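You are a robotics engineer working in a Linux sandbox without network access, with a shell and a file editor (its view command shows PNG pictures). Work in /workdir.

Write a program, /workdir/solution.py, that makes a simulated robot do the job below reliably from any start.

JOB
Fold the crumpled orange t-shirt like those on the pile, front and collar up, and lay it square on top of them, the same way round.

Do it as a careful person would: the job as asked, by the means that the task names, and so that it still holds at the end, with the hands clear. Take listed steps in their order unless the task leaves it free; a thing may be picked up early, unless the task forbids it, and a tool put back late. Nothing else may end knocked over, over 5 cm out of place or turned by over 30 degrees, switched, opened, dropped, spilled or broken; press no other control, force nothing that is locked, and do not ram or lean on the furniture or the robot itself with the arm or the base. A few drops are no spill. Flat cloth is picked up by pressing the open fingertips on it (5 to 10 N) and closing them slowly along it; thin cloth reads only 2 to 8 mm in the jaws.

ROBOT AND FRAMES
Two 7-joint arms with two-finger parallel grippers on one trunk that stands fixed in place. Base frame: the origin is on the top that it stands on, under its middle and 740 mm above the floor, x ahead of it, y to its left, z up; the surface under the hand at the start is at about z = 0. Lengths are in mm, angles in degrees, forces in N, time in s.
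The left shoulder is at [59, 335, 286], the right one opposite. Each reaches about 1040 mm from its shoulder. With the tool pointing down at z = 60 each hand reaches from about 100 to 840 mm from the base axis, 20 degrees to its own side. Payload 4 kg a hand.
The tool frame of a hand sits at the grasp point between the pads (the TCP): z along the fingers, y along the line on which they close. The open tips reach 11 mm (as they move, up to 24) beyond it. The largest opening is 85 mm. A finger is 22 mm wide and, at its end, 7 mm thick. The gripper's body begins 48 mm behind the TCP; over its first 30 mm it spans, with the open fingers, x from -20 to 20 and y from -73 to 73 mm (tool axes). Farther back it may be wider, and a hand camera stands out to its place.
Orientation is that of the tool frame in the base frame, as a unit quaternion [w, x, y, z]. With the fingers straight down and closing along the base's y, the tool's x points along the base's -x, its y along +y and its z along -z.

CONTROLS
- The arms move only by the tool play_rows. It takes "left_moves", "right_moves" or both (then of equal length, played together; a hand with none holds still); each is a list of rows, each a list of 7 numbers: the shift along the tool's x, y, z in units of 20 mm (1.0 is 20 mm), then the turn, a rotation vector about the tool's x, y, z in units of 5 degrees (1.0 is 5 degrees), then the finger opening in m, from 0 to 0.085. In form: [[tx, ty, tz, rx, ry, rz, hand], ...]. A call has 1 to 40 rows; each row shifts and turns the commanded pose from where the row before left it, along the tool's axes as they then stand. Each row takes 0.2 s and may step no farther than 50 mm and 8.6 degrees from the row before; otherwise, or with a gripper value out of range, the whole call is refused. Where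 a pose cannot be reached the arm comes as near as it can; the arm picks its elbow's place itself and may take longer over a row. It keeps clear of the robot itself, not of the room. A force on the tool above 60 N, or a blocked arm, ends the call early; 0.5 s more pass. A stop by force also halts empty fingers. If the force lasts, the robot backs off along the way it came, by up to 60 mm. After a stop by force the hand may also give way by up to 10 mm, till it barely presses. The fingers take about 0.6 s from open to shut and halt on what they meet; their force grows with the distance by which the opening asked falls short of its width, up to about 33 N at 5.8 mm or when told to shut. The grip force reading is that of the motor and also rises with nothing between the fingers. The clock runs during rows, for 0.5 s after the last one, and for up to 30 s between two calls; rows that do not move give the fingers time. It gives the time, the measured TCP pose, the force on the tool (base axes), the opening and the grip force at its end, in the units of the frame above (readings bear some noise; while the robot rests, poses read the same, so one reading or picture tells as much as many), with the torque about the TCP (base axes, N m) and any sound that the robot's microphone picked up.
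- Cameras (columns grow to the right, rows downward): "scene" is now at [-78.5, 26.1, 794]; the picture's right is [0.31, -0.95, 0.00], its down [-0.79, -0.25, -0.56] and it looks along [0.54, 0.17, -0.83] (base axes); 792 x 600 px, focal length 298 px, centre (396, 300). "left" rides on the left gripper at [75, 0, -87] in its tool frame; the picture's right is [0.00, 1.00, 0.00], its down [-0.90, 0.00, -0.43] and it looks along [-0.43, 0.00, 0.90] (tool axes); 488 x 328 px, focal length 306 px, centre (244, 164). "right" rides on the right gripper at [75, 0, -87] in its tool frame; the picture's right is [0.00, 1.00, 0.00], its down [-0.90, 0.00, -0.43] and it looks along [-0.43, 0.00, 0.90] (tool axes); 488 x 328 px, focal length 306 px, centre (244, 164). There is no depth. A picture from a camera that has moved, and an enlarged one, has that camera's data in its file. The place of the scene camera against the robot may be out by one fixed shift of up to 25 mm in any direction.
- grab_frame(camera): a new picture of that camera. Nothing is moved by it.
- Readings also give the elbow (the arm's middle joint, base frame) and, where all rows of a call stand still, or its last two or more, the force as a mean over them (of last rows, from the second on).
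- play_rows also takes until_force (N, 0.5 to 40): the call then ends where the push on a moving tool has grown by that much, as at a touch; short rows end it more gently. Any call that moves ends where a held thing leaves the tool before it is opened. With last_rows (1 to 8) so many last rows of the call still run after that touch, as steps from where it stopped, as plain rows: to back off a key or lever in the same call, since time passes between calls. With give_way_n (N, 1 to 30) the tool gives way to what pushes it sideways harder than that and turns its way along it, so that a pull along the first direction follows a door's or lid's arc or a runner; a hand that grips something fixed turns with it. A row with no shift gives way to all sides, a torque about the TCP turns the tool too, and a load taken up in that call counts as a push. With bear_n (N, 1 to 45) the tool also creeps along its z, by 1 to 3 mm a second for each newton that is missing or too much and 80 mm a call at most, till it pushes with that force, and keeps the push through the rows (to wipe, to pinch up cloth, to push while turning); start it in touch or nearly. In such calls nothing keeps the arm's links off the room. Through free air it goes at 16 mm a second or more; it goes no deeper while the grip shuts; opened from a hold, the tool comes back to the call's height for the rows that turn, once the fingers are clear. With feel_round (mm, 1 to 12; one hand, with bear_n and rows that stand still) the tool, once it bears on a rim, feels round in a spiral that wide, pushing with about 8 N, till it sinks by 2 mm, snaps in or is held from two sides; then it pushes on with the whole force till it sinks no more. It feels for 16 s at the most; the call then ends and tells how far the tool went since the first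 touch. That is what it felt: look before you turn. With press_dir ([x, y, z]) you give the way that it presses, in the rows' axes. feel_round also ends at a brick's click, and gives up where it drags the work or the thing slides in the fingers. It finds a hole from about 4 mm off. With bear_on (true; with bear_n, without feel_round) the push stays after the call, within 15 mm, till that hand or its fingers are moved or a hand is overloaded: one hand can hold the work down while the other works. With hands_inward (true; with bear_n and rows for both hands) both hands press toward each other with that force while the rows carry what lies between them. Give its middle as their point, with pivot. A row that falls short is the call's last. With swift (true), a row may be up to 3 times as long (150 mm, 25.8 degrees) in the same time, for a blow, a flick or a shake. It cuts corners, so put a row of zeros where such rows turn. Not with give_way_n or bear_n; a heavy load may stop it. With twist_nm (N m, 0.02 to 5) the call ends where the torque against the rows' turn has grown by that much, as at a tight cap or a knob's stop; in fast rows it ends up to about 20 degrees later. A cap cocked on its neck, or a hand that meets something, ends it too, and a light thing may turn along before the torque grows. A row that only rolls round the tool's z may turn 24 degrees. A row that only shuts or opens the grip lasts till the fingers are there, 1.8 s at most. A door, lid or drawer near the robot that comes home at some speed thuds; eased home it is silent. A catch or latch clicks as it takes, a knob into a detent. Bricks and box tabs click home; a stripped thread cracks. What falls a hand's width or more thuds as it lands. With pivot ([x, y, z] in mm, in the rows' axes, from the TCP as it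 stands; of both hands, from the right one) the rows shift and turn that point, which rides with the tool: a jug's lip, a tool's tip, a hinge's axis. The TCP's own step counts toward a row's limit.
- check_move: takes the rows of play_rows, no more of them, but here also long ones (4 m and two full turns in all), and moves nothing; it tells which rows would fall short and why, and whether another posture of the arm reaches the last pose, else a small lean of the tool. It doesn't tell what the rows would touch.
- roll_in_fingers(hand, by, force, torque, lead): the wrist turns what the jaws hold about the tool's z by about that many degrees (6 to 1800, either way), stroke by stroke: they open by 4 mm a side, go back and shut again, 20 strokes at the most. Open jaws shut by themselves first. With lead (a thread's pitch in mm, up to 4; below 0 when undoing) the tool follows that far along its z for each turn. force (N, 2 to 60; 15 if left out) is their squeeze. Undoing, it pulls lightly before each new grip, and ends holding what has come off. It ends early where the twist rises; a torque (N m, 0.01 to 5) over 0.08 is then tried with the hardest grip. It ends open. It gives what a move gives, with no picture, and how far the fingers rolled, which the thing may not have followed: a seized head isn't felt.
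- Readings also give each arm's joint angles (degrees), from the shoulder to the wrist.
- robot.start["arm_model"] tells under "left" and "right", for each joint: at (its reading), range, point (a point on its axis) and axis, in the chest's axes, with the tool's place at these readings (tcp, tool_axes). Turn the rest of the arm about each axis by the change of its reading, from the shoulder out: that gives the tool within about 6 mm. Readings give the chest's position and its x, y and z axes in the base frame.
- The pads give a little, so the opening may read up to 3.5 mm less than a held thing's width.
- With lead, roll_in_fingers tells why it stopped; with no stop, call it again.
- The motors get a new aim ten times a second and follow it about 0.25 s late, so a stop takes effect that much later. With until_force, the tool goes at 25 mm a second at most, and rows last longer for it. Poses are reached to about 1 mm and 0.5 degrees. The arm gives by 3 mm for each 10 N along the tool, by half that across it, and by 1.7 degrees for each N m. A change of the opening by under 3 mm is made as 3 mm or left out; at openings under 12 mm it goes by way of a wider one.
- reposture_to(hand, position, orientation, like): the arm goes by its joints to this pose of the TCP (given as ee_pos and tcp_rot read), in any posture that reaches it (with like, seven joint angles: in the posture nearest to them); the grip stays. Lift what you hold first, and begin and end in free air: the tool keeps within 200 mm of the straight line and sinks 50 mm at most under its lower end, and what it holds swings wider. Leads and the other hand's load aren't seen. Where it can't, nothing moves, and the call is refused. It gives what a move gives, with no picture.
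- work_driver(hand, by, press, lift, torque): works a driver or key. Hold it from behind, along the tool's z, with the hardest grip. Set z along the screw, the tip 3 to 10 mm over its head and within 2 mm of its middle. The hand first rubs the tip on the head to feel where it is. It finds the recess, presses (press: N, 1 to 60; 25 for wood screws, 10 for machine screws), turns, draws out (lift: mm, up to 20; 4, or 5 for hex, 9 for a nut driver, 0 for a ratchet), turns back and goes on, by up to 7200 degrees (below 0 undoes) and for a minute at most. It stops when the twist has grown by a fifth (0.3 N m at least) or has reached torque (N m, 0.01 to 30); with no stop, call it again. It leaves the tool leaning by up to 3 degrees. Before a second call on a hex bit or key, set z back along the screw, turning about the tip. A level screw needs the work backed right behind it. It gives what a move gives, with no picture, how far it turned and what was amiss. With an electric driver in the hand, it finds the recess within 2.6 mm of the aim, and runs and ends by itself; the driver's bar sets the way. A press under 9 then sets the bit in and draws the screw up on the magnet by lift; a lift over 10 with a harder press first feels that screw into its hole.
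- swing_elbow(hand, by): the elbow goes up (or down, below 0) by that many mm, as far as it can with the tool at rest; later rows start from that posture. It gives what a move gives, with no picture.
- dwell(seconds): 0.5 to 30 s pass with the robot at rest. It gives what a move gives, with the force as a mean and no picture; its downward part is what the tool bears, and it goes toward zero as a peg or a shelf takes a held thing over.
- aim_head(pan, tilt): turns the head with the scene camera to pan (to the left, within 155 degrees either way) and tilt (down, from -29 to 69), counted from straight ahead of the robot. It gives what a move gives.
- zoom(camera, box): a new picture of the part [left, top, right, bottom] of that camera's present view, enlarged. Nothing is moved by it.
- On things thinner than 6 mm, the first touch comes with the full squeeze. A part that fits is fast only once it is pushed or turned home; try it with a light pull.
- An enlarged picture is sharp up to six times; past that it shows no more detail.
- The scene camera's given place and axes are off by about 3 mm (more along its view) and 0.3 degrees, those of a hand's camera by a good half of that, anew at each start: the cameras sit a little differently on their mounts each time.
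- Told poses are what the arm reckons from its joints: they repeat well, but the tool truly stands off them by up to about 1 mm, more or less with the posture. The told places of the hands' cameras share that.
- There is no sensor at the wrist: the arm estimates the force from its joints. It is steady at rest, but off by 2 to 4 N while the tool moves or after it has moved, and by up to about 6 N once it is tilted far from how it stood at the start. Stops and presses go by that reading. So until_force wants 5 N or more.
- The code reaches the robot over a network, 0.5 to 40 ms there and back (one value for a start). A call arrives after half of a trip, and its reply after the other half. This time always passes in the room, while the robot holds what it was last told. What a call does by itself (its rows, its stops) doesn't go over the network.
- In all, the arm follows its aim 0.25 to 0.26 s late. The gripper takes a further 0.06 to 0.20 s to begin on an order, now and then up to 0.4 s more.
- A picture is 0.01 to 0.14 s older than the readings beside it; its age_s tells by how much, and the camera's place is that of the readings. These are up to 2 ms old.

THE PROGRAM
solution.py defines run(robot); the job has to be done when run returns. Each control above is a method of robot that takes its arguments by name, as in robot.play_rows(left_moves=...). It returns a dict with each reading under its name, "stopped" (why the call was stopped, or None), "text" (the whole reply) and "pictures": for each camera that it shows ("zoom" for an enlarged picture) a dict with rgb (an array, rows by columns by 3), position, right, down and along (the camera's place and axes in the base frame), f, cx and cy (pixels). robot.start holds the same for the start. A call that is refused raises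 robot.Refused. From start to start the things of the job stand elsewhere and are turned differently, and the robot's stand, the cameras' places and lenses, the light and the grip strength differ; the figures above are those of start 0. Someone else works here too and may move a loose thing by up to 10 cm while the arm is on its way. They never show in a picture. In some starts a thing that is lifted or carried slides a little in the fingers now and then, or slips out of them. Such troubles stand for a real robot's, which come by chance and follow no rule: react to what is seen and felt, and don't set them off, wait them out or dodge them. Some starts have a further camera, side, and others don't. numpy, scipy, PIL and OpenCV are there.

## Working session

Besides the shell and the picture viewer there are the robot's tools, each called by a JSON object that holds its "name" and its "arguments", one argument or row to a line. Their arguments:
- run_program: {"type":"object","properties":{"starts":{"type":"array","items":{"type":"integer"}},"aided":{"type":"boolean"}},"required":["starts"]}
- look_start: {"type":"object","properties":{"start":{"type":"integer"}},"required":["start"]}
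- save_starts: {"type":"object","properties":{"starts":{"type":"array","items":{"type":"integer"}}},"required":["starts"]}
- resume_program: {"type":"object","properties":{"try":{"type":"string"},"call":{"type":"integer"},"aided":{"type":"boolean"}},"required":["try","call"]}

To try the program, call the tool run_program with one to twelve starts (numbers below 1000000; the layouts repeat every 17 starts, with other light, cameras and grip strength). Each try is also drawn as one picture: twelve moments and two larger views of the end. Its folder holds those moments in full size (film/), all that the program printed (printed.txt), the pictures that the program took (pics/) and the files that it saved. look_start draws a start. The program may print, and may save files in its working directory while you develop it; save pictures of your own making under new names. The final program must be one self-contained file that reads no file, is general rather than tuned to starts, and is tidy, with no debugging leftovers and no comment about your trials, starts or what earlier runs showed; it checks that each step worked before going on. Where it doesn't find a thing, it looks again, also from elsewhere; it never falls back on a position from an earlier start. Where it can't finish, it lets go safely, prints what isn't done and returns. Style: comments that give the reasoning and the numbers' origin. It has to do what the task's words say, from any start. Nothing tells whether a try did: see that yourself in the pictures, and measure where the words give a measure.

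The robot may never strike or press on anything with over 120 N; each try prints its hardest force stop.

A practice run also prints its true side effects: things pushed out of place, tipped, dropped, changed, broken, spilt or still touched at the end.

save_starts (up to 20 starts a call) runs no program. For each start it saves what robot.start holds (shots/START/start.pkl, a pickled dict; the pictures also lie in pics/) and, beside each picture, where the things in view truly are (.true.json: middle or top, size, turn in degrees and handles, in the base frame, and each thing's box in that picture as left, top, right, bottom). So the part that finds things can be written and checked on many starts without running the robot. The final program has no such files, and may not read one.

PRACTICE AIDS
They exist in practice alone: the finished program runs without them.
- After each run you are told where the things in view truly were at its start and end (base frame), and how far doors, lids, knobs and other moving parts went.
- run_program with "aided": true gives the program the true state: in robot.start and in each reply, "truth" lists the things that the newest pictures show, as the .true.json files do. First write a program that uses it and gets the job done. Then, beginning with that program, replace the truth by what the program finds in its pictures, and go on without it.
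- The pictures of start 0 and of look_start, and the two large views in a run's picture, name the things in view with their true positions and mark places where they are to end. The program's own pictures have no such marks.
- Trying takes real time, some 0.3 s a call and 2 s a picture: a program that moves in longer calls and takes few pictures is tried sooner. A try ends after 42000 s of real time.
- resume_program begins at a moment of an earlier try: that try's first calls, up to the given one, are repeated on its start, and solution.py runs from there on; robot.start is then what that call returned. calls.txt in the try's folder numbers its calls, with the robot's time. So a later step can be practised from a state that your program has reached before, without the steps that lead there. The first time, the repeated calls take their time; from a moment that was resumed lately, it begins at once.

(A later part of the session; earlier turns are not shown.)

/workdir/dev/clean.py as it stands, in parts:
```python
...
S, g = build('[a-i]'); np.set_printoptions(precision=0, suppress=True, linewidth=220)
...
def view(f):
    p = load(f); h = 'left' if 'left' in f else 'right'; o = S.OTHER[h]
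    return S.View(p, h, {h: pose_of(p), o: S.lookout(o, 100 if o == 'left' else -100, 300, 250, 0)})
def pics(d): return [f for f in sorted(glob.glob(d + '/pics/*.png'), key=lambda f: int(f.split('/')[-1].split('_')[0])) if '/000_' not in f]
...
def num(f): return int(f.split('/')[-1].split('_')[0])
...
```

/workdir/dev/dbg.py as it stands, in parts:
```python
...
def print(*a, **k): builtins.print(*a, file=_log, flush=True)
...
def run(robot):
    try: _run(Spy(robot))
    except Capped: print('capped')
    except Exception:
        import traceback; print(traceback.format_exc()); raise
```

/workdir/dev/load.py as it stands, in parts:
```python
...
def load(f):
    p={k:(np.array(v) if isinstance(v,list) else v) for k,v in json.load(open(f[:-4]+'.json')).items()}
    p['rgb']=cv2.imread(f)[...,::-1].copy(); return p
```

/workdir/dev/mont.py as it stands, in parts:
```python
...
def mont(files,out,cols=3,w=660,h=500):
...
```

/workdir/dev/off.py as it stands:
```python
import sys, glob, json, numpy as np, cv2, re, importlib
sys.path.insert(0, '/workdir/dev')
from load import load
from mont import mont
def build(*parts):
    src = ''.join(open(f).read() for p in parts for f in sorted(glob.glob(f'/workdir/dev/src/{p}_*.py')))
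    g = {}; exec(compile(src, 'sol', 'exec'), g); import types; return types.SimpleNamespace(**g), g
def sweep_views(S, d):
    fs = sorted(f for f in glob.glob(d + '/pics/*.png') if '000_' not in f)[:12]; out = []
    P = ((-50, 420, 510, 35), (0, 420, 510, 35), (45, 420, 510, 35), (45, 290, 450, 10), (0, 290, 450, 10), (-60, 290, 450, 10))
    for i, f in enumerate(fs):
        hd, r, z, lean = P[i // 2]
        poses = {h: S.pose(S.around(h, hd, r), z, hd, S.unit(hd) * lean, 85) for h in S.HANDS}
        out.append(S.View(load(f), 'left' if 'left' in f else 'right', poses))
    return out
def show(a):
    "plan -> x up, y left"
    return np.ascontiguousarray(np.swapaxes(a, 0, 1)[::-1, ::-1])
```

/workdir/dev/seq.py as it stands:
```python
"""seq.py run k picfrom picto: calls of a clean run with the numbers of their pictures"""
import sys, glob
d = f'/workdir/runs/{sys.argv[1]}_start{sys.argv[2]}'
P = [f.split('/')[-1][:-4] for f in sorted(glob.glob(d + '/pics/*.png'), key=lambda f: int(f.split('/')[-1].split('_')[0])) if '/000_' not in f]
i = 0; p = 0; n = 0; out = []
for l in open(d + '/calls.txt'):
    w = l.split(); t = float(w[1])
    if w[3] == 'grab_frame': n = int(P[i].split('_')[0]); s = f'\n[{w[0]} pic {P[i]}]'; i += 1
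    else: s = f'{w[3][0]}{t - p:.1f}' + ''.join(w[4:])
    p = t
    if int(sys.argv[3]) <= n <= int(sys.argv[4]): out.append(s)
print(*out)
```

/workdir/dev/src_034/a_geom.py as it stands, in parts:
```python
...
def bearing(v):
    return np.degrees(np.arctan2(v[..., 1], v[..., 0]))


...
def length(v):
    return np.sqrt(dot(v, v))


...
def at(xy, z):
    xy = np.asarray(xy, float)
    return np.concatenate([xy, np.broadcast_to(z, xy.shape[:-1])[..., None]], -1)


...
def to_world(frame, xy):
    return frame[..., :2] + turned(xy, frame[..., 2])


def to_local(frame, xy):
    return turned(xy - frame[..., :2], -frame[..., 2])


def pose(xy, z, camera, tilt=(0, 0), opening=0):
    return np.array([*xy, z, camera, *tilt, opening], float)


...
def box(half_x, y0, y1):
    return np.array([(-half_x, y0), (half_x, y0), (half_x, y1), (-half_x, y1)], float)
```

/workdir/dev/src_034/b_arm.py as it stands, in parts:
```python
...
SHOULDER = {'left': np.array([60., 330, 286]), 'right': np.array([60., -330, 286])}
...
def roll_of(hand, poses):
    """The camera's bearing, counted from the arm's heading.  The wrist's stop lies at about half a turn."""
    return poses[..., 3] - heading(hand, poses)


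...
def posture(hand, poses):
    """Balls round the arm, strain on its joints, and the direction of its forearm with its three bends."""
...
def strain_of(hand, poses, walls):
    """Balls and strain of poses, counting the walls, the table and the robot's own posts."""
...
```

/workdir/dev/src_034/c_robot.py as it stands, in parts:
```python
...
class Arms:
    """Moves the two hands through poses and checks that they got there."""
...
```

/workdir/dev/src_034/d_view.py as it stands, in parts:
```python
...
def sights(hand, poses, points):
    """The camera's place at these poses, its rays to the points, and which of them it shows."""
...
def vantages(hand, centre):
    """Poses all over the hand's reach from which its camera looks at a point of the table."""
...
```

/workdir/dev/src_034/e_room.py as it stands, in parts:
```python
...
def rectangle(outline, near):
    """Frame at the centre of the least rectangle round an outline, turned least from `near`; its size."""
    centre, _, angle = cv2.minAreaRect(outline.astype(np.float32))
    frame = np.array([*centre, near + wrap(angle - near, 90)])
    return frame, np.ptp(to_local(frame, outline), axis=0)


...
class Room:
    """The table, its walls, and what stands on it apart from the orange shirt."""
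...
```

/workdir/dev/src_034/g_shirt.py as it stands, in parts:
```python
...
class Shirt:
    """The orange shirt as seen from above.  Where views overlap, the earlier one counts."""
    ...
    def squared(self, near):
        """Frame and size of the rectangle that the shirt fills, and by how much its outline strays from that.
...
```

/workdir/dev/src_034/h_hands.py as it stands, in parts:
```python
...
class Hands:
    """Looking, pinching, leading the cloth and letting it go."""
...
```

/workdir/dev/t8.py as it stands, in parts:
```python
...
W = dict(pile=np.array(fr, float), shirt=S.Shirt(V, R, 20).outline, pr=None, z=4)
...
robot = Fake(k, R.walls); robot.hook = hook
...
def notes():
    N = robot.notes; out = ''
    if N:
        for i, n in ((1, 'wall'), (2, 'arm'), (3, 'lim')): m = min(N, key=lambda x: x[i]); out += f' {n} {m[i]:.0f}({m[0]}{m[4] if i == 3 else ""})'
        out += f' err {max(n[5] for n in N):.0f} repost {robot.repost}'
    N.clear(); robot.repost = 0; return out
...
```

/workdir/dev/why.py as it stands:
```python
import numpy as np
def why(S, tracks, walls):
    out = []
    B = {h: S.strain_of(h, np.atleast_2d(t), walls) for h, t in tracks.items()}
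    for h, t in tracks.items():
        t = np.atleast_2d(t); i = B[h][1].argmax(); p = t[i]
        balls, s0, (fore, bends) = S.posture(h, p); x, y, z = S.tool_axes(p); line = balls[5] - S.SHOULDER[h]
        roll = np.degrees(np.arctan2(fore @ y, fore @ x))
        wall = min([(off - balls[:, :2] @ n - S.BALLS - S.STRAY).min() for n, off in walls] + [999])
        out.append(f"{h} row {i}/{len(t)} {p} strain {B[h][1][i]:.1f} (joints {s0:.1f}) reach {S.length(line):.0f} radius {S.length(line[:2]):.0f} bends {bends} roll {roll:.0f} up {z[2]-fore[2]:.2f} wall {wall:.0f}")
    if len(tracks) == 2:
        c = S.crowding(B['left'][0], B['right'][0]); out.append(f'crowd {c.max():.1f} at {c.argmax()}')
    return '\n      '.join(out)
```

View /workdir/dev/m.png

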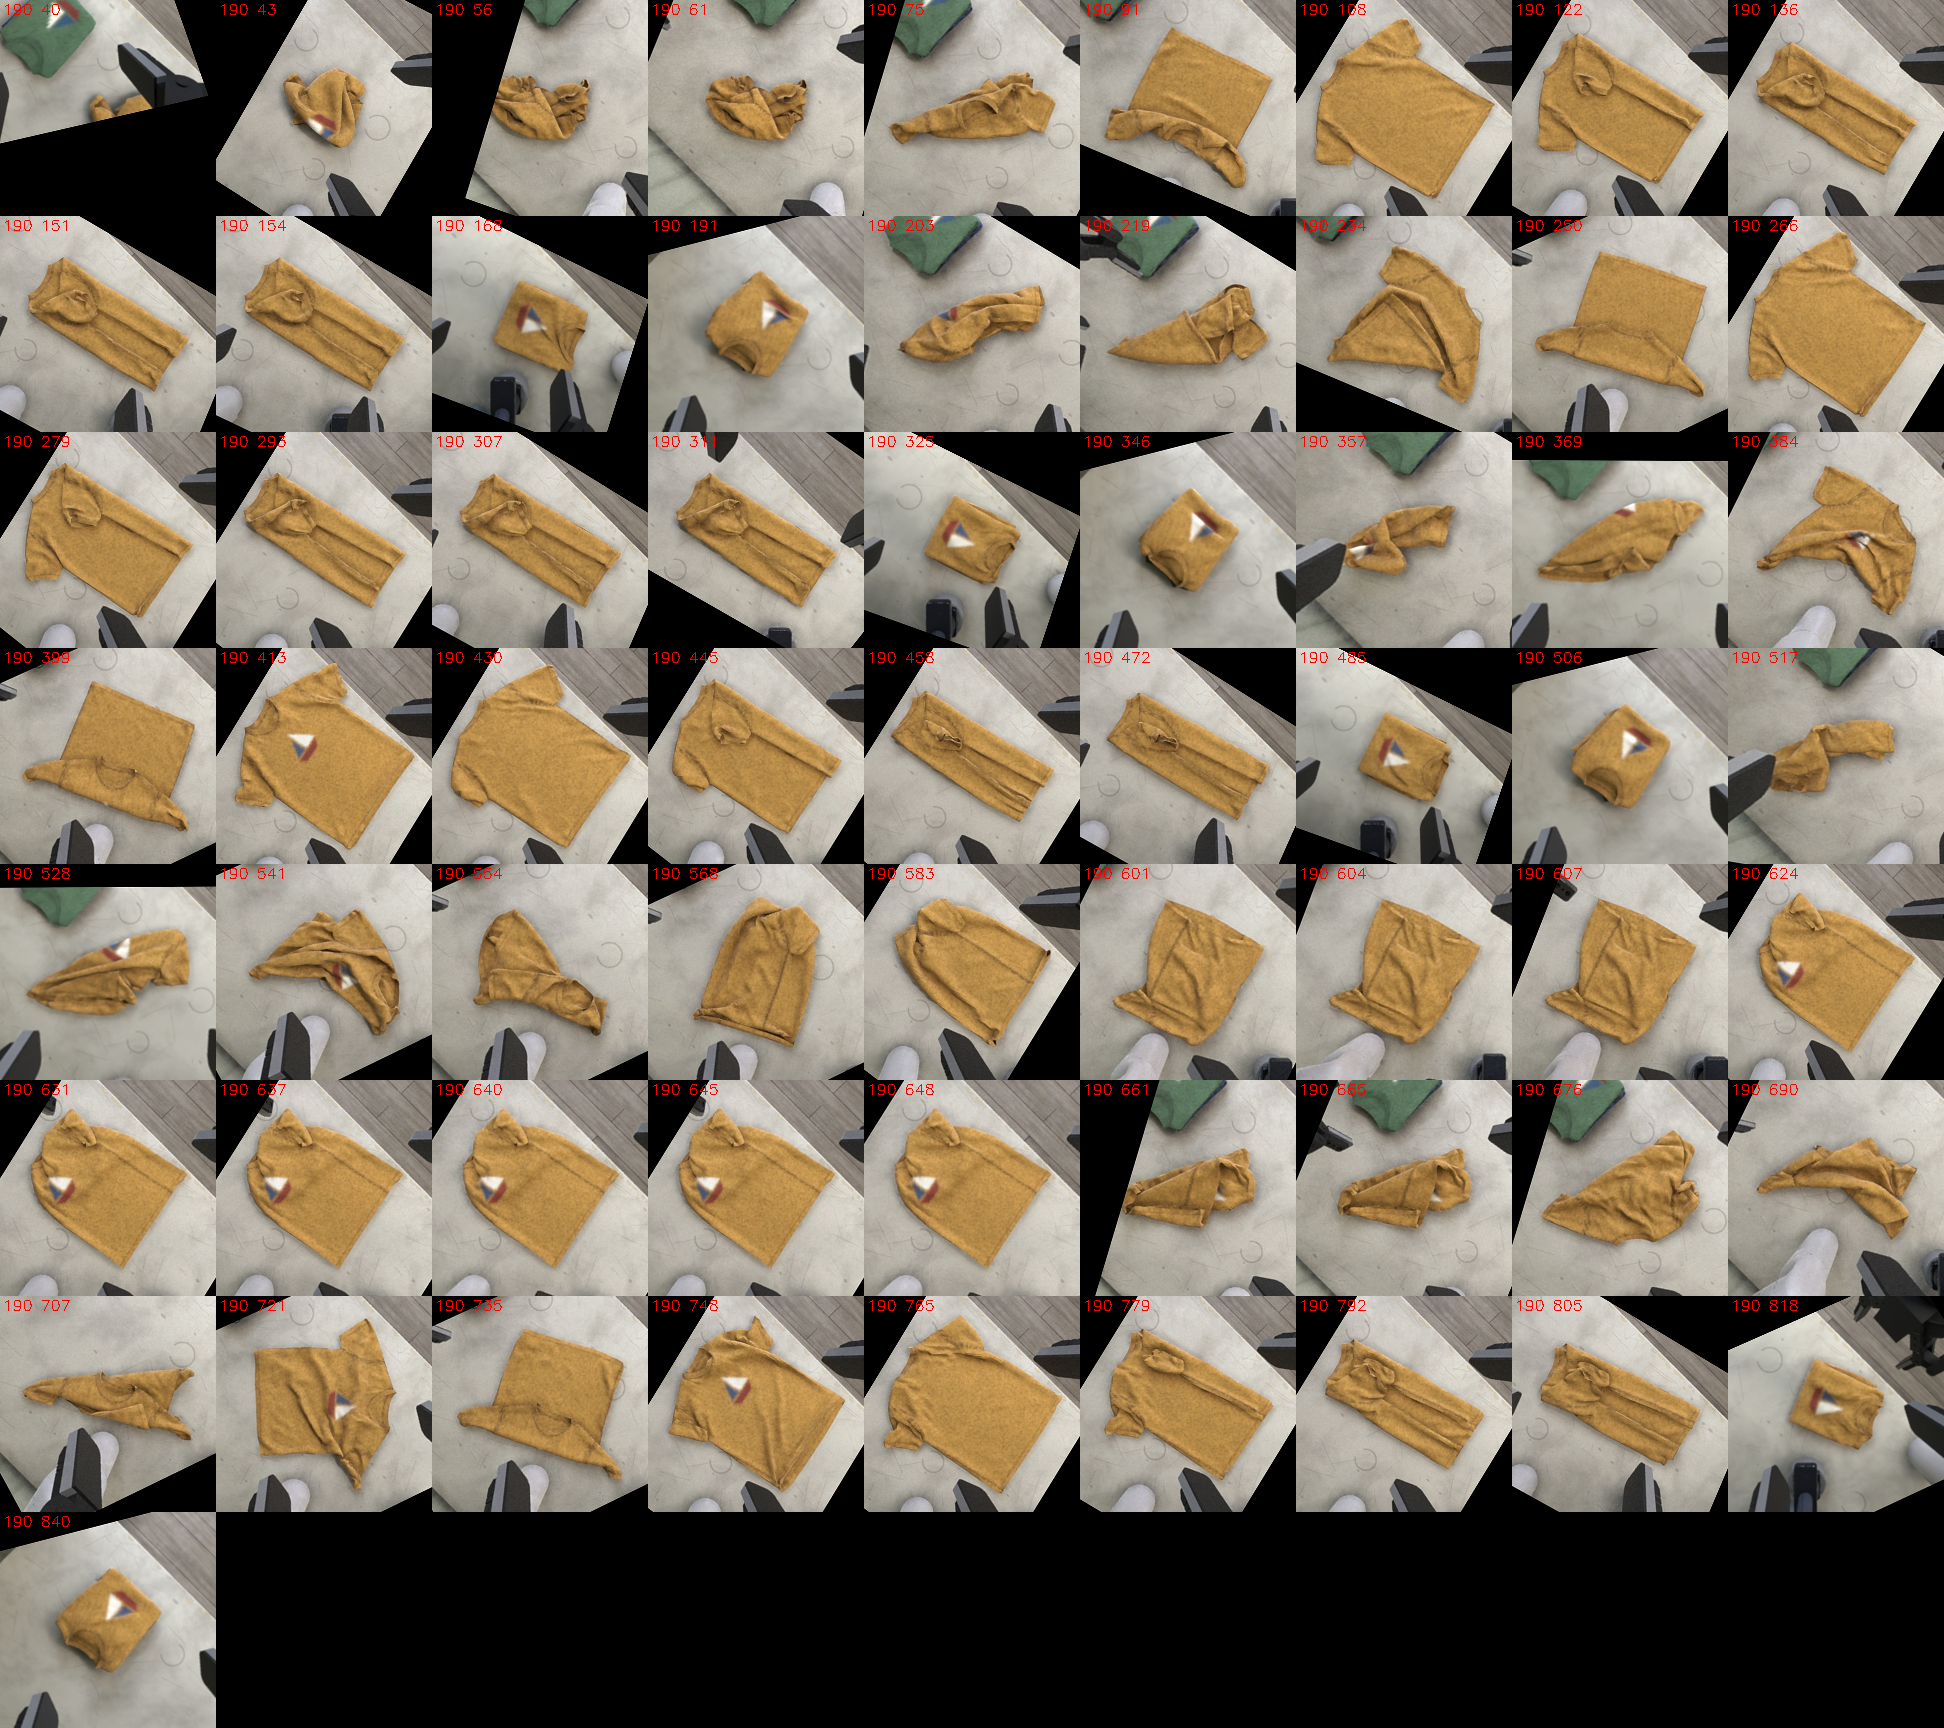

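```bash
cd /workdir/dev; cat > obl.py <<'EOF'
from clean import *
for k, ns in {189: (201, 357, 503, 672, 834, 971), 196: (273, 422), 198: (373, 497, 766, 941, 957), 187: (236,), 190: (191, 346, 506, 840), 193: (262, 461), 195: (221, 469, 662), 197: (400,)}.items():
    d = f'/workdir/runs/034_start{k}'; R = S.Room([view(f) for f in pics(d)[:12]])
    for f in pics(d):
        if num(f) in ns:
            v = view(f); out = []
            for z in (45, 57, 70):
                sh = S.Shirt([v], R, z); fr = S.rectangle(sh.outline, 0)[0]; fr, size, stray = sh.squared(S.bearing(fr[:2] - sh.print.mean(0)) - 90); out += [size]
            print(k, f[-14:], 'eye', S.to_local(fr, v.eye[:2]), round(v.eye[2]), *out, sh.whole)
    for h in S.HANDS:
        pts = S.at(S.to_world(fr, S.box(95 + 60, -175, 175)), 57); P = S.vantages(h, pts[:, :2].mean(0)); b, st = S.strain_of(h, P, R.walls); P = P[st < 4.5]; st = st[st < 4.5]
        eye, rays, shown = S.sights(h, P, pts); blur = (S.length(rays) / 500 + 4 * (S.length(rays[..., :2]) / rays[..., 2]) ** 2).mean(1)
        for w in (1, 3):
            i = np.argmin(st + w * blur + 30 * (~shown).mean(1)); print('     best', h, w, S.to_local(fr, eye[i, :2]), round(eye[i, 2]), 'blur', round(blur[i], 2), 'strain', round(st[i], 1), 'roll', round(S.roll_of(h, P[i])))
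EOF
python3 obl.py
```

```text
189 /201_right.png eye [-65.  76.] 450 [179. 224.] [173. 217.] [168. 210.] True
189 /357_right.png eye [ 86. -34.] 525 [190. 222.] [185. 217.] [180. 210.] True
189 s/503_left.png eye [-567.  402.] 685 [210. 232.] [206. 227.] [201. 223.] True
189 /672_right.png eye [ 84. -44.] 525 [182. 218.] [177. 213.] [172. 206.] True
189 s/834_left.png eye [-615.  321.] 684 [202. 228.] [199. 223.] [194. 219.] True
189 s/971_left.png eye [-212.  103.] 611 [195. 214.] [192. 209.] [187. 204.] True
     best left 1 [-216.   74.] 613 blur 2.67 strain 0.0 roll -45
     best left 3 [-216.   74.] 613 blur 2.67 strain 0.0 roll -45
     best right 1 [68. 83.] 601 blur 2.1 strain 1.2 roll 45
     best right 3 [68. 83.] 601 blur 2.1 strain 1.2 roll 45
196 s/273_left.png eye [-131.   59.] 613 [196. 226.] [192. 221.] [188. 216.] True
196 s/422_left.png eye [-135.   50.] 611 [176. 218.] [172. 214.] [168. 209.] True
     best left 1 [-210.   34.] 693 blur 2.4 strain 0.0 roll 0
     best left 3 [-210.   34.] 693 blur 2.4 strain 0.0 roll 0
     best right 1 [ 59. 119.] 517 blur 2.43 strain 0.6 roll 45
     best right 3 [-66.  58.] 532 blur 2.18 strain 1.1 roll -90
198 s/373_left.png eye [-183.  137.] 612 [203. 223.] [198. 219.] [193. 213.] True
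198 s/497_left.png eye [-194.  113.] 611 [200. 210.] [196. 206.] [192. 201.] True
198 /766_right.png eye [ 92. -25.] 525 [217. 217.] [211. 210.] [205. 204.] True
198 s/941_left.png eye [-597.  337.] 685 [204. 226.] [200. 221.] [195. 216.] True
198 s/957_left.png eye [-205.  120.] 610 [194. 218.] [189. 213.] [184. 208.] True
     best left 1 [-193.  116.] 611 blur 2.65 strain 0.0 roll 0
     best left 3 [-193.  116.] 611 blur 2.65 strain 0.0 roll 0
     best right 1 [-42. 210.] 505 blur 3.09 strain 0.5 roll 45
     best right 3 [83. 90.] 600 blur 2.15 strain 1.6 roll 45
187 s/236_left.png eye [-35.  31.] 610 [198. 217.] [194. 212.] [190. 207.] True
     best left 1 [-36.  28.] 611 blur 1.95 strain 0.0 roll 0
     best left 3 [-36.  28.] 611 blur 1.95 strain 0.0 roll 0
     best right 1 [-344.   -3.] 692 blur 3.23 strain 0.0 roll 0
     best right 3 [-344.   -3.] 692 blur 3.23 strain 0.0 roll 0
190 s/191_left.png eye [-33.  28.] 610 [200. 221.] [196. 216.] [191. 211.] True
190 s/346_left.png eye [-34.  30.] 610 [188. 211.] [184. 206.] [179. 201.] True
190 s/506_left.png eye [-28.  31.] 610 [192. 220.] [188. 216.] [184. 211.] True
190 s/840_left.png eye [-41.  27.] 610 [193. 217.] [188. 213.] [184. 208.] True
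     best left 1 [-41.  25.] 611 blur 1.95 strain 0.0 roll 0
     best left 3 [-41.  25.] 611 blur 1.95 strain 0.0 roll 0
     best right 1 [-344.  -44.] 691 blur 3.25 strain 0.0 roll 0
     best right 3 [-344.  -44.] 691 blur 3.25 strain 0.0 roll 0
193 s/262_left.png eye [-28.  28.] 610 [203. 219.] [198. 214.] [194. 209.] True
193 s/461_left.png eye [-26.  28.] 609 [201. 221.] [196. 216.] [192. 211.] True
     best left 1 [-57.   7.] 609 blur 1.96 strain 0.0 roll -45
     best left 3 [-57.   7.] 609 blur 1.96 strain 0.0 roll -45
     best right 1 [-334.   -6.] 692 blur 3.15 strain 0.0 roll 0
     best right 3 [-334.   -6.] 692 blur 3.15 strain 0.0 roll 0
195 s/221_left.png eye [-24.  25.] 610 [203. 223.] [198. 218.] [193. 213.] True
195 s/469_left.png eye [-26.  21.] 610 [189. 212.] [185. 208.] [181. 204.] True
195 s/662_left.png eye [-26.  28.] 609 [184. 218.] [180. 213.] [176. 208.] True
     best left 1 [-57.   6.] 609 blur 1.96 strain 0.0 roll -45
     best left 3 [-57.   6.] 609 blur 1.96 strain 0.0 roll -45
     best right 1 [-334.  -10.] 692 blur 3.15 strain 0.0 roll 0
     best right 3 [-334.  -10.] 692 blur 3.15 strain 0.0 roll 0
197 s/400_left.png eye [-21.  25.] 610 [182. 215.] [178. 211.] [174. 206.] True
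     best left 1 [-22.  16.] 610 blur 1.93 strain 0.0 roll 0
     best left 3 [-22.  16.] 610 blur 1.93 strain 0.0 roll 0
     best right 1 [-320.  -26.] 692 blur 3.06 strain 0.0 roll 0
     best right 3 [-320.  -26.] 692 blur 3.06 strain 0.0 roll 0
```

```bash
cd /workdir/dev; python3 seq.py 034 198 910 990; python3 seq.py 034 189 478 506;  cat > o2.py <<'EOF'
from clean import *
ims = []
for k, ns in {189: (502, 503, 833, 834), 198: (940, 941, 945, 946, 947, 948, 949, 950, 951, 952, 953, 954, 955, 956, 957)}.items():
    d = f'/workdir/runs/034_start{k}'
    for f in pics(d):
        if num(f) in ns:
            v = view(f); im = load(f)['rgb'][..., ::-1].copy(); im[~v.valid] = im[~v.valid] * (1, .5, 1); cv2.putText(im, f'{k} {f[-13:]}', (2, 18), 0, .7, (0, 0, 255), 2); ims.append(im); print(k, num(f), v.eye)
mont(ims, 'm.png', 4, 488, 328)
EOF
python3 o2.py
```

```text
[852 pic 915_left] 
[853 pic 916_right] p3.3 r2.3 
[856 pic 919_right] p4.2 r1.8 p2.9 r2.8 r1.4 
[862 pic 925_left] 
[863 pic 926_right] p1.3 p1.8 p5.5 p3.1 p4.7 p4.3 p1.5 p0.8 p0.9 p0.9 r3.6 p4.7 p3.9 r3.1 
[878 pic 941_left] p4.3 r2.4 r2.5 p3.7 r2.4 p5.0 p2.5 p1.2 p1.2 p1.1 p3.2 p2.3 r1.8 
[892 pic 956_right] 
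[893 pic 957_left] p3.4 p2.7 r1.8 p4.8 p2.7 p5.6 p4.7 p3.9 p2.0 p4.2 r2.1 
[905 pic 969_left] p4.3 
[907 pic 971_right] p1.4 p1.9 p5.5 p3.9 p4.0 p1.9 r1.6 p3.5 
[916 pic 980_right] p3.6 
[918 pic 982_left] 
[919 pic 983_right] p1.4 p1.9 p5.5 p5.1 p4.2 p2.1 r1.7 r1.4 p2.7

[429 pic 480_right] p4.2 
[431 pic 482_right] p4.1 p3.0 r2.3 
[435 pic 486_left] 
[436 pic 487_right] p1.3 p2.2 p5.5 p3.2 p4.7 p4.3 p1.5 p1.4 p0.9 p1.3 r3.2 p3.9 p3.6 r3.6 
[451 pic 503_left] p4.5 p4.5 r2.3 r3.6 p4.8 p2.8 p5.5 p5.7 p3.8 p2.7 r1.6 p4.1 r2.1
189 503 [465. 144. 685.]
189 834 [464. 137. 684.]
198 941 [463. 137. 685.]
198 956 [ 206. -651.  443.]
198 957 [ 322. -299.  610.]
```

View /workdir/dev/m.png

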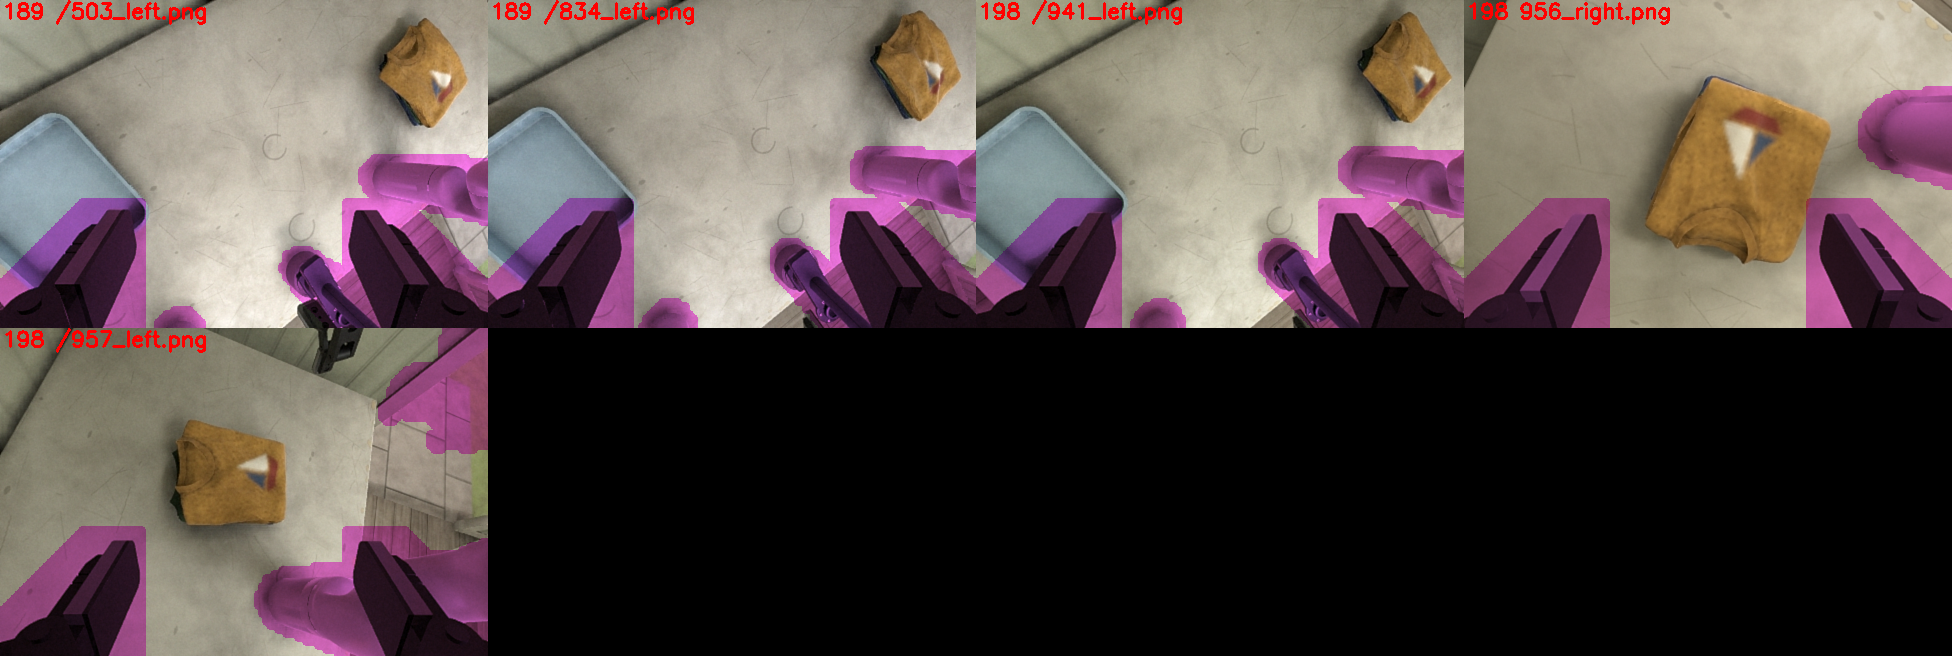

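```bash
cd /workdir/dev; cat fake.py; cat t8all.sh; cat t8.py; cat sub.py
```

```text
"""kinematic stand-in for the robot, with the least-norm IK that the simulator uses"""
import numpy as np, pickle, inspect
from scipy.spatial.transform import Rotation as Rot
from kin import Arm
H = ('left', 'right')
def seg(a, b, n): return np.linspace(a, b, n)
class Fake:
    class Refused(Exception): pass
    def __init__(s, k, walls=()):
        s.start = pickle.load(open(f'/workdir/shots/{k}/start.pkl', 'rb')); s.r = {a: b for a, b in s.start.items() if a not in ('pictures', 'arm_model')}; s.hook = None
        s.A = {h: Arm(s.start, h) for h in H}; s.q = {h: np.array(s.start[h + '_joint angles'], float) for h in H}; s.walls = walls; s.notes = []; s.repost = 0; s.P = {}
        for h in H: s.put(h, *s.get(h))
    def get(s, h):
        q = s.r[h + '_tcp_rot']; return np.array(s.r[h + '_ee_pos'], float), Rot.from_quat([*q[1:], q[0]])
    def put(s, h, p, R):
        s.q[h], e, a, P = s.A[h].ik(p, R.as_matrix(), s.q[h], it=4, pull=0)
        if e > 3: s.q[h], e, a, P = s.A[h].ik(p, R.as_matrix(), s.q[h], it=20, pull=0)
        z = R.as_matrix()[:, 2]; w = p - 310 * z
        s.P[h] = np.r_[seg(P[1], P[3], 6)[2:], seg(P[3], w, 5)[1:], seg(w, p - 95 * z, 4)[1:]]
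        q = R.as_quat(); s.r = dict(s.r); s.r[h + '_ee_pos'] = p.tolist(); s.r[h + '_tcp_rot'] = [q[3], *q[:3]]
        s.r[h + '_joint angles'] = s.q[h].tolist(); s.r[h + '_elbow'] = P[3].tolist(); return e
    def play_rows(s, **k):
        n = len(k.get('left_moves') or k['right_moves']); assert n <= 40; wall = arm = lim = 999; err = 0
        for i in range(n):
            for h in H:
                if h + '_moves' not in k: continue
                r = np.array(k[h + '_moves'][i]); p, R = s.get(h)
                if np.linalg.norm(r[:3]) * 20 > 50 or np.linalg.norm(r[3:6]) * 5 > 8.6: raise s.Refused(f'row too long {r}')
                err = max(err, s.put(h, p + R.apply(r[:3] * 20), R * Rot.from_rotvec(r[3:6] * 5, degrees=True))); s.r[h + '_opening'] = max(r[6] * 1000, 2.); s.r[h + '_finger_force'] = 33.
                L = s.A[h].lim; m = np.minimum(s.q[h] - L[:, 0], L[:, 1] - s.q[h])
                if m.min() < lim: lim, which = m.min(), f'{h[0]}{m.argmin() + 1}'
                for nrm, off in s.walls: wall = min(wall, off - (s.P[h][:, :2] @ nrm).max() - 48)
            arm = min(arm, np.linalg.norm(s.P['left'][:, None] - s.P['right'], axis=-1).min() - 92)
            if 'until_force' in k and n > 12 and len(k) == 2 and p[2] < 66: s.r['stopped'] = 'touch'; break
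        else: s.r['stopped'] = None
        who = [x.function for x in inspect.stack(0)[1:8] if x.function not in ('play', 'move', 'travel', '<lambda>')][0]
        s.notes.append((who, wall, arm, lim, which, err)); s.r['t'] = round(s.r['t'] + n * .2 + .5, 1); return s.r
    def reposture_to(s, hand, position, orientation, like):
        s.q[hand] = np.array(like); s.put(hand, np.array(position), Rot.from_quat([*orientation[1:], orientation[0]])); s.r['t'] += 3; s.repost += 1
        assert abs(s.q[hand] - like).max() < 6, (s.q[hand], like); return s.r
    def dwell(s, seconds): s.r = dict(s.r); s.r['t'] += seconds; return s.r
    def grab_frame(s, camera):
        p, R = s.get(camera); M = R.as_matrix()
        pic = dict(position=p + M @ [75, 0, -87], right=M[:, 1], down=M @ [-.9017, 0, -.4323], along=M @ [-.4323, 0, .9017], f=306., cx=244., cy=164., rgb=np.zeros((328, 488, 3), 'u1'))
        if s.hook: pic['rgb'] = s.hook(pic)
        return dict(s.r, pictures={camera: pic})
(for a in "0 u" "2 u" "9 u" "14"; do python3 t8.py $a > /tmp/t8_${a% *}.txt 2>&1 & done; wait); for k in 0 2 9 14; do echo "## $k"; sed 's/np.float64//g; s/array//g' /tmp/t8_$k.txt | cut -c1-260; done
"""whole program on a kinematic robot with scripted silhouettes"""
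from off import *
from fake import Fake
import time, inspect, os
from why import why
S, g = build('[a-i]'); np.set_printoptions(precision=0, suppress=True, linewidth=250)
k = int(sys.argv[1]); faceup = len(sys.argv) > 2
fr = {0: (655, 484, 46), 14: (619, 448, 46), 2: (129, -555, -89), 9: (79, -505, -89)}[k]
V = sweep_views(S, f'keep/{k}'); R = S.Room(V)
W = dict(pile=np.array(fr, float), shirt=S.Shirt(V, R, 20).outline, pr=None, z=4)
PR = np.array([(-35, -90), (35, -90), (0, -10)], float)
def hook(pic):
    im = np.full((328, 488, 3), (150, 140, 125), 'u1')
    rays = S.at(np.moveaxis(np.indices((328, 488))[::-1], 0, -1) - (243.5, 163.5), 306) @ np.array([pic['right'], pic['down'], pic['along']])
    def draw(poly, z, c):
        xy = pic['position'][:2] - rays[..., :2] * (pic['position'][2] - z) / np.minimum(rays[..., 2:], -1)
        im[S.look_up(S.filled(poly), xy)] = c
    if k in (2, 9): draw(max(R.outlines, key=S.area), 20, (110, 130, 145))
    draw(S.to_world(W['pile'], S.box(88, -107, 107)), 38, (50, 90, 50)); draw(S.to_world(W['pile'], PR), 42, (200, 200, 200))
    draw(W['shirt'], W['z'], (170, 110, 40))
    if W['pr'] is not None: draw(W['pr'], W['z'], (200, 200, 200))
    return im
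robot = Fake(k, R.walls); robot.hook = hook
sweep = S.Hands.sweep
def sw(self): sweep(self); return V
S.Hands.sweep = sw
FULL = np.r_[S.HALF_OUTLINE, S.HALF_OUTLINE[-2:0:-1] * (-1, 1)]
do = S.Job.do; rate = g['rate']; plan = S.Arms.plan; worst = []
def pl(self, *a, **kw):
    r = plan(self, *a, **kw); worst.append(round(float(r[1]), 1))
    if r[1] > float(os.environ.get('WHY', 999)) and (len(worst) < 2 or abs(worst[-2] - worst[-1]) > 1): print('   WHY', inspect.stack()[2].function, worst[-1], why(S, {h: r[0].get(h, self.pose[h]) for h in S.HANDS}, self.walls))
    return r
S.Arms.plan = pl
def notes():
    N = robot.notes; out = ''
    if N:
        for i, n in ((1, 'wall'), (2, 'arm'), (3, 'lim')): m = min(N, key=lambda x: x[i]); out += f' {n} {m[i]:.0f}({m[0]}{m[4] if i == 3 else ""})'
        out += f' err {max(n[5] for n in N):.0f} repost {robot.repost}'
    N.clear(); robot.repost = 0; return out
def pf(job, name, shirt, options, shape, *a, **kw):
    global faceup
    L = job.layout; t = robot.r['t']; c = time.process_time(); print('   look', worst, notes()); worst.clear()
    rs = [rate(job.room, o)[0] for o, _ in options]
    ok = do(job, name, shirt, options, shape, *a, **kw)
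    print(name, ok, 'rating', round(min(rs), 1), 'plans', worst, 't', t, '->', robot.r['t'], 'cpu', round(time.process_time() - c, 1), notes()); worst.clear()
    if not ok: return ok
    W['pr'] = None
    if name in ('heap', 'tip'):
        n = 290 if name == 'heap' else 470
        W['shirt'] = S.to_world(job.frame, np.array([(0, -20), (70, 120), (80, n - 70), (-50, n), (-80, n - 150), (-50, 80)]))
    elif name == 'spread':
        W['shirt'] = S.to_world(L.spread, np.array([(-205, -15), (0, 50), (205, -15), (110, 220), (135, 250), (110, 330), (10, 290), (-170, 130)] if kw['span'] == 380 else [(-235, -10), (235, -10), (230, 60), (160, 70), (160, 325), (-160, 320), (-160, 70), (-230, 60)]))
    elif name in ('hem', 'turn'):
        st = options[0][0]; new = L.flat
        if name == 'turn':
            hh = min(S.HANDS, key=lambda h: S.to_local(W['f'], st[h][0][:2])[1]); new = S.sideways(L.spread, np.sign(S.to_local(L.spread, st[hh][-1][:2])[0]))
        if 'f' in W and S.to_local(W['f'], st['left'][0][:2])[0] * S.to_local(new, st['left'][-1][:2])[0] < 0: faceup = not faceup
        W['shirt'] = S.to_world(new, FULL); W['f'] = new
        if faceup: W['pr'] = S.to_world(new, PR + (0, 330))
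    elif name == 'side':
        loc = S.to_local(job.frame, S.border(W['shirt'], 5)); s = 1 if loc[:, 0].max() > 120 else -1; loc[:, 0] = s * np.minimum(s * loc[:, 0], 86 + 7 * s); W['shirt'] = S.to_world(job.frame, loc)
    elif name == 'tow': W['shirt'] = W['shirt'] + (options[0][0]['left'][1] - options[0][0]['left'][0])[:2]
    elif name == 'half': W['shirt'] = S.to_world(job.frame, S.box(90, -50, 168)); W['pr'] = S.to_world(S.moved(job.frame, 0, 59, 180), PR); W['z'] = 8
    elif name == 'stack':
        W['shirt'] = S.to_world(W['pile'], np.array([(-94, -112), (94, -112), (94, 106), (50, 118), (28, 104), (-28, 104), (-50, 118), (-94, 106.)])); W['pr'] = S.to_world(W['pile'], PR); W['z'] = 50
    return ok
S.Job.do = pf
push = S.Hands.push
def pu(self, pile, shift):
    push(self, pile, shift); print('push', shift, worst, robot.r['t'], notes()); worst.clear(); d = S.turned(shift, W['pile'][2]); W['pile'][:2] += d
    if W['z'] > 30: W['shirt'] = W['shirt'] + d; W['pr'] = W['pr'] + d
S.Hands.push = pu
lay = S.Layout.__init__
def ly(L, *a): lay(L, *a); print(vars(L.pile), {k: v for k, v in vars(L).items() if k not in ('room', 'pile')})
S.Layout.__init__ = ly
g['STEPS'] = int(os.environ.get('N', 14)); mp = S.Room.measure_pile; ims = []
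def m2(self, view, near, top):
    r = mp(self, view, near, top)
    if r is None and os.environ.get('PIC'): ims.append((view.colour * (.4 + .6 * view.valid[..., None])).astype('u1')[..., ::-1]); print(view.eye, top); mont(ims, 'm.png', 3, 488, 328)
    return r
S.Room.measure_pile = m2
S.run(robot); print('end', robot.r['t'], time.process_time(), W['pile'], notes())
def sub(f, *pairs):
    f = '/workdir/dev/' + f; s = open(f).read()
    for a, b in zip(pairs[::2], pairs[1::2]):
        assert s.count(a) == 1, (f, a, s.count(a)); s = s.replace(a, b)
    open(f, 'w').write(s)
def cut(f, a, b, new):
    f = '/workdir/dev/' + f; s = open(f).read(); assert s.count(a) == 1, (f, a, s.count(a))
    i = s.index(a); j = s.index(b, i + 1) if b else len(s); open(f, 'w').write(s[:i] + new + s[j:])
```

```bash
cd /workdir/dev; cat why.py; python3 - <<'EOF'
s = open('t8.py').read()
s = s.replace("S.run(robot); print('end'", '''rel = S.Hands.release; ply = S.Arms.play
def r2(self, directions, opening, wipe):
    def p2(arms, tracks, *a, **kw):
        for i in range(len(tracks['left'])):
            ply(arms, {h: t[i:i + 1] for h, t in tracks.items()}, *a, **kw); B = {h: S.posture(h, arms.pose[h])[0] for h in S.HANDS}
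            print('  ', *[(arms.pose[h], round(S.length(B[h][5] - S.SHOULDER[h])), robot.q[h]) for h in S.HANDS], np.array(robot.notes[-1][1:4]), round(robot.notes[-1][5]), why(S, arms.pose, arms.walls))
    if wipe == 22: S.Arms.play = p2
    rel(self, directions, opening, wipe); S.Arms.play = ply
S.Hands.release = r2
S.run(robot); print('end' ''').replace("W['pile'][:2] += d\n", "W['pile'][:2] += d\n    if W['z'] < 30 and k == 2: W['pile'][:] = 245, -537, -80\n")
open('t25.py', 'w').write(s)
EOF
python3 t25.py 2 | sed 's/np.float64//g; s/array//g; s/  */ /g' | cut -c1-420
```

```text
import numpy as np
def why(S, tracks, walls):
    out = []
    B = {h: S.strain_of(h, np.atleast_2d(t), walls) for h, t in tracks.items()}
    for h, t in tracks.items():
        t = np.atleast_2d(t); i = B[h][1].argmax(); p = t[i]
        balls, s0, (fore, bends) = S.posture(h, p); x, y, z = S.tool_axes(p); line = balls[5] - S.SHOULDER[h]
        roll = np.degrees(np.arctan2(fore @ y, fore @ x))
        wall = min([(off - balls[:, :2] @ n - S.BALLS - S.STRAY).min() for n, off in walls] + [999])
        out.append(f"{h} row {i}/{len(t)} {p} strain {B[h][1][i]:.1f} (joints {s0:.1f}) reach {S.length(line):.0f} radius {S.length(line[:2]):.0f} bends {bends} roll {roll:.0f} up {z[2]-fore[2]:.2f} wall {wall:.0f}")
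    if len(tracks) == 2:
        c = S.crowding(B['left'][0], B['right'][0]); out.append(f'crowd {c.max():.1f} at {c.argmax()}')
    return '\n      '.join(out)
{'frame': ([ 131., -553., -89.]), 'size': ([192., 230.]), 'top': (33.90317590935367), 'body': ([181., 219.])} {'shift': ([ 0., 120.]), 'side': -1, 'flat': ([399., 110., 170.]), 'drags': {'left': ([406., 89., 184.]), 'right': ([ 476., -394., 10.])}, 'spread': ([399., 40., 146.]), 'spread_side': 1, 'planned_cramp': (0.09000000357627869)}
 look [0.3, 1.1, 0.0, 0.2, 0.2] wall 102(sweep) arm 182(look_at) lim 7(feelr4) err 0 repost 4
heap True rating 0.5 plans [0.0, 0.8, 0.0] t 40.2 -> 63.3 cpu 0.5 wall 138(release) arm 166(approach) lim 10(pinchr4) err 0 repost 1
 look [0.1] wall 139(look_at) arm 242(look_at) lim 33(look_atl6) err 0 repost 1
tip True rating 0.1 plans [0.1, 0.0, 0.0] t 69.6 -> 85.7 cpu 0.4 wall 131(release) arm 253(approach) lim 15(carryr6) err 0 repost 0
 look [0.1] wall 132(look_at) arm 242(look_at) lim 34(look_atl6) err 0 repost 0
spread True rating 2.1 plans [0.0, 1.6, 0.3] t 89.0 -> 110.6 cpu 0.7 wall 37(release) arm 112(carry) lim 9(carryr6) err 0 repost 1
 look [0.4] wall 41(look_at) arm 226(look_at) lim 20(look_atr6) err 0 repost 0
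spread True rating 1.6 plans [0.4, 0.5, 1.3] t 113.3 -> 145.6 cpu 0.7 wall 34(release) arm 51(pinch) lim 7(releasel4) err 0 repost 3
 look [1.2] wall 54(look_at) arm 176(look_at) lim 16(look_atr6) err 0 repost 0
hem False rating 48.5 plans [] t 148.3 -> 148.3 cpu 0.0 
 look [] 
hem True rating 1.5 plans [0.0, 0.9, 0.8] t 148.3 -> 165.2 cpu 0.5 wall 89(release) arm 52(carry) lim 10(releasel4) err 0 repost 0
 look [0.1] wall 99(look_at) arm 80(look_at) lim 18(look_atl6) err 0 repost 0
side True rating 3.5 plans [0.3, 1.4] t 167.9 -> 182.7 cpu 0.4 wall 148(approach) arm 78(approach) lim 5(pinchr4) err 0 repost 1
 look [0.0] wall 171(look_at) arm 214(look_at) lim 25(look_atr4) err 0 repost 1
side True rating 0.1 plans [0.0, 0.1] t 187.8 -> 205.3 cpu 0.5 wall 56(pinch) arm 202(approach) lim 16(releaser4) err 0 repost 1
 look [0.0] wall 146(look_at) arm 167(look_at) lim 23(look_atr4) err 0 repost 0
half True rating 1.5 plans [1.4, 0.2] t 207.4 -> 223.4 cpu 0.4 wall 112(release) arm 38(pinch) lim 13(releasel4) err 0 repost 1
push [ 0. 160.] [3.3, 0.2, 0.1] 242.9 wall 45(look_at) arm 55(look_at) lim 12(pushr4) err 0 repost 1
 look [0.0] wall 108(look_at) arm 214(look_at) lim 21(look_atr4) err 0 repost 0
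 (([ 153., -493., 56., -80., -8., -31., 16.]), 665, ([ 66., 69., -37., 50., 30., 39., -10.])) (([ 172., -606., 56., -80., 15., 19., 16.]), 389, ([-65., 35., 29., 119., -37., 56., 40.])) [148. 73. 26.] 0 left row 0/1 [ 153. -493. 56. -80. -8. -31. 16.] strain 1.4 (joints 0.0) reach 665 radius 663 bends [64. 51. 37.] roll -16 up -0.42 wall 387
 right row 0/1 [ 172. -606. 56. -80. 15. 19. 16.] strain 0.2 (joints 0.2) reach 389 radius 382 bends [ 33. 118. 48.] roll 23 up -0.04 wall 148
 crowd 0.0 at 0
 (([ 145., -494., 56., -80., -8., -31., 32.]), 665, ([ 67., 69., -37., 50., 30., 38., -11.])) (([ 164., -607., 56., -80., 15., 19., 32.]), 390, ([-66., 36., 29., 119., -36., 57., 41.])) [147. 69. 26.] 0 left row 0/1 [ 145. -494. 56. -80. -8. -31. 32.] strain 2.8 (joints 0.0) reach 665 radius 663 bends [64. 51. 37.] roll -15 up -0.42 wall 385
 right row 0/1 [ 164. -607. 56. -80. 15. 19. 32.] strain 0.2 (joints 0.2) reach 390 radius 383 bends [ 34. 118. 49.] roll 23 up -0.04 wall 147
 crowd 0.0 at 0
 (([ 137., -495., 56., -80., -8., -31., 32.]), 665, ([ 67., 69., -36., 50., 30., 38., -12.])) (([ 157., -609., 56., -80., 15., 19., 32.]), 391, ([-67., 36., 29., 119., -36., 57., 42.])) [146. 65. 26.] 0 left row 0/1 [ 137. -495. 56. -80. -8. -31. 32.] strain 4.4 (joints 0.0) reach 665 radius 663 bends [64. 51. 37.] roll -14 up -0.42 wall 384
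 right row 0/1 [ 157. -609. 56. -80. 15. 19. 32.] strain 0.2 (joints 0.2) reach 391 radius 383 bends [ 34. 118. 49.] roll 24 up -0.04 wall 146
 crowd 0.0 at 0
 (([ 130., -496., 56., -80., -8., -31., 32.]), 665, ([ 68., 69., -36., 50., 30., 38., -13.])) (([ 149., -610., 56., -80., 15., 19., 32.]), 392, ([-68., 36., 30., 118., -36., 57., 43.])) [145. 62. 27.] 0 left row 0/1 [ 130. -496. 56. -80. -8. -31. 32.] strain 6.4 (joints 0.0) reach 665 radius 663 bends [64. 51. 37.] roll -14 up -0.42 wall 383
 right row 0/1 [ 149. -610. 56. -80. 15. 19. 32.] strain 0.2 (joints 0.2) reach 392 radius 385 bends [ 34. 118. 49.] roll 24 up -0.04 wall 145
 crowd 0.0 at 0
 (([ 123., -498., 56., -80., -8., -31., 32.]), 665, ([ 69., 69., -36., 50., 30., 38., -14.])) (([ 142., -611., 56., -80., 15., 19., 32.]), 393, ([-69., 36., 30., 118., -35., 57., 43.])) [143. 58. 27.] 0 left row 0/1 [ 123. -498. 56. -80. -8. -31. 32.] strain 8.7 (joints 0.0) reach 665 radius 663 bends [64. 51. 37.] roll -13 up -0.42 wall 382
 right row 0/1 [ 142. -611. 56. -80. 15. 19. 32.] strain 0.2 (joints 0.2) reach 393 radius 386 bends [ 34. 117. 49.] roll 25 up -0.04 wall 143
 crowd 0.0 at 0
 (([ 123., -498., 91., -80., -8., -31., 32.]), 669, ([ 69., 66., -37., 49., 29., 42., -13.])) (([ 142., -611., 91., -80., 15., 19., 32.]), 401, ([-67., 32., 32., 117., -32., 62., 40.])) [143. 38. 28.] 0 left row 0/1 [ 123. -498. 91. -80. -8. -31. 32.] strain 8.7 (joints 0.0) reach 669 radius 663 bends [62. 50. 40.] roll -11 up -0.48 wall 382
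 right row 0/1 [ 142. -611. 91. -80. 15. 19. 32.] strain 0.0 (joints 0.0) reach 401 radius 386 bends [ 29. 116. 55.] roll 23 up -0.10 wall 143
 crowd 1.6 at 0
 (([ 123., -498., 126., -80., -8., -31., 32.]), 674, ([ 69., 64., -37., 46., 28., 46., -13.])) (([ 142., -611., 126., -80., 15., 19., 32.]), 412, ([-66., 27., 34., 115., -29., 67., 36.])) [143. 22. 30.] 0 left row 0/1 [ 123. -498. 126. -80. -8. -31. 32.] strain 8.6 (joints 0.0) reach 674 radius 663 bends [60. 47. 44.] roll -9 up -0.55 wall 382
 right row 0/1 [ 142. -611. 126. -80. 15. 19. 32.] strain 0.0 (joints 0.0) reach 412 radius 386 bends [ 25. 114. 61.] roll 20 up -0.16 wall 143
 crowd 4.0 at 0
stack True rating 3.3 plans [0.9, 0.5, 0.1, 2.3] t 244.8 -> 275.1 cpu 0.6 wall 39(lead) arm 22(p2) lim 21(leadl4) err 0 repost 2
push [ 0. -107.] [-3.6, 0.0] 293.1 wall 152(look_at) arm 70(look_at) lim 15(pushr4) err 0 repost 2
end 295.6 35.009949463 [ 139. -556. -80.] wall 218(look_at) arm 143(look_at) lim 15(look_atr6) err 0 repost 0
```

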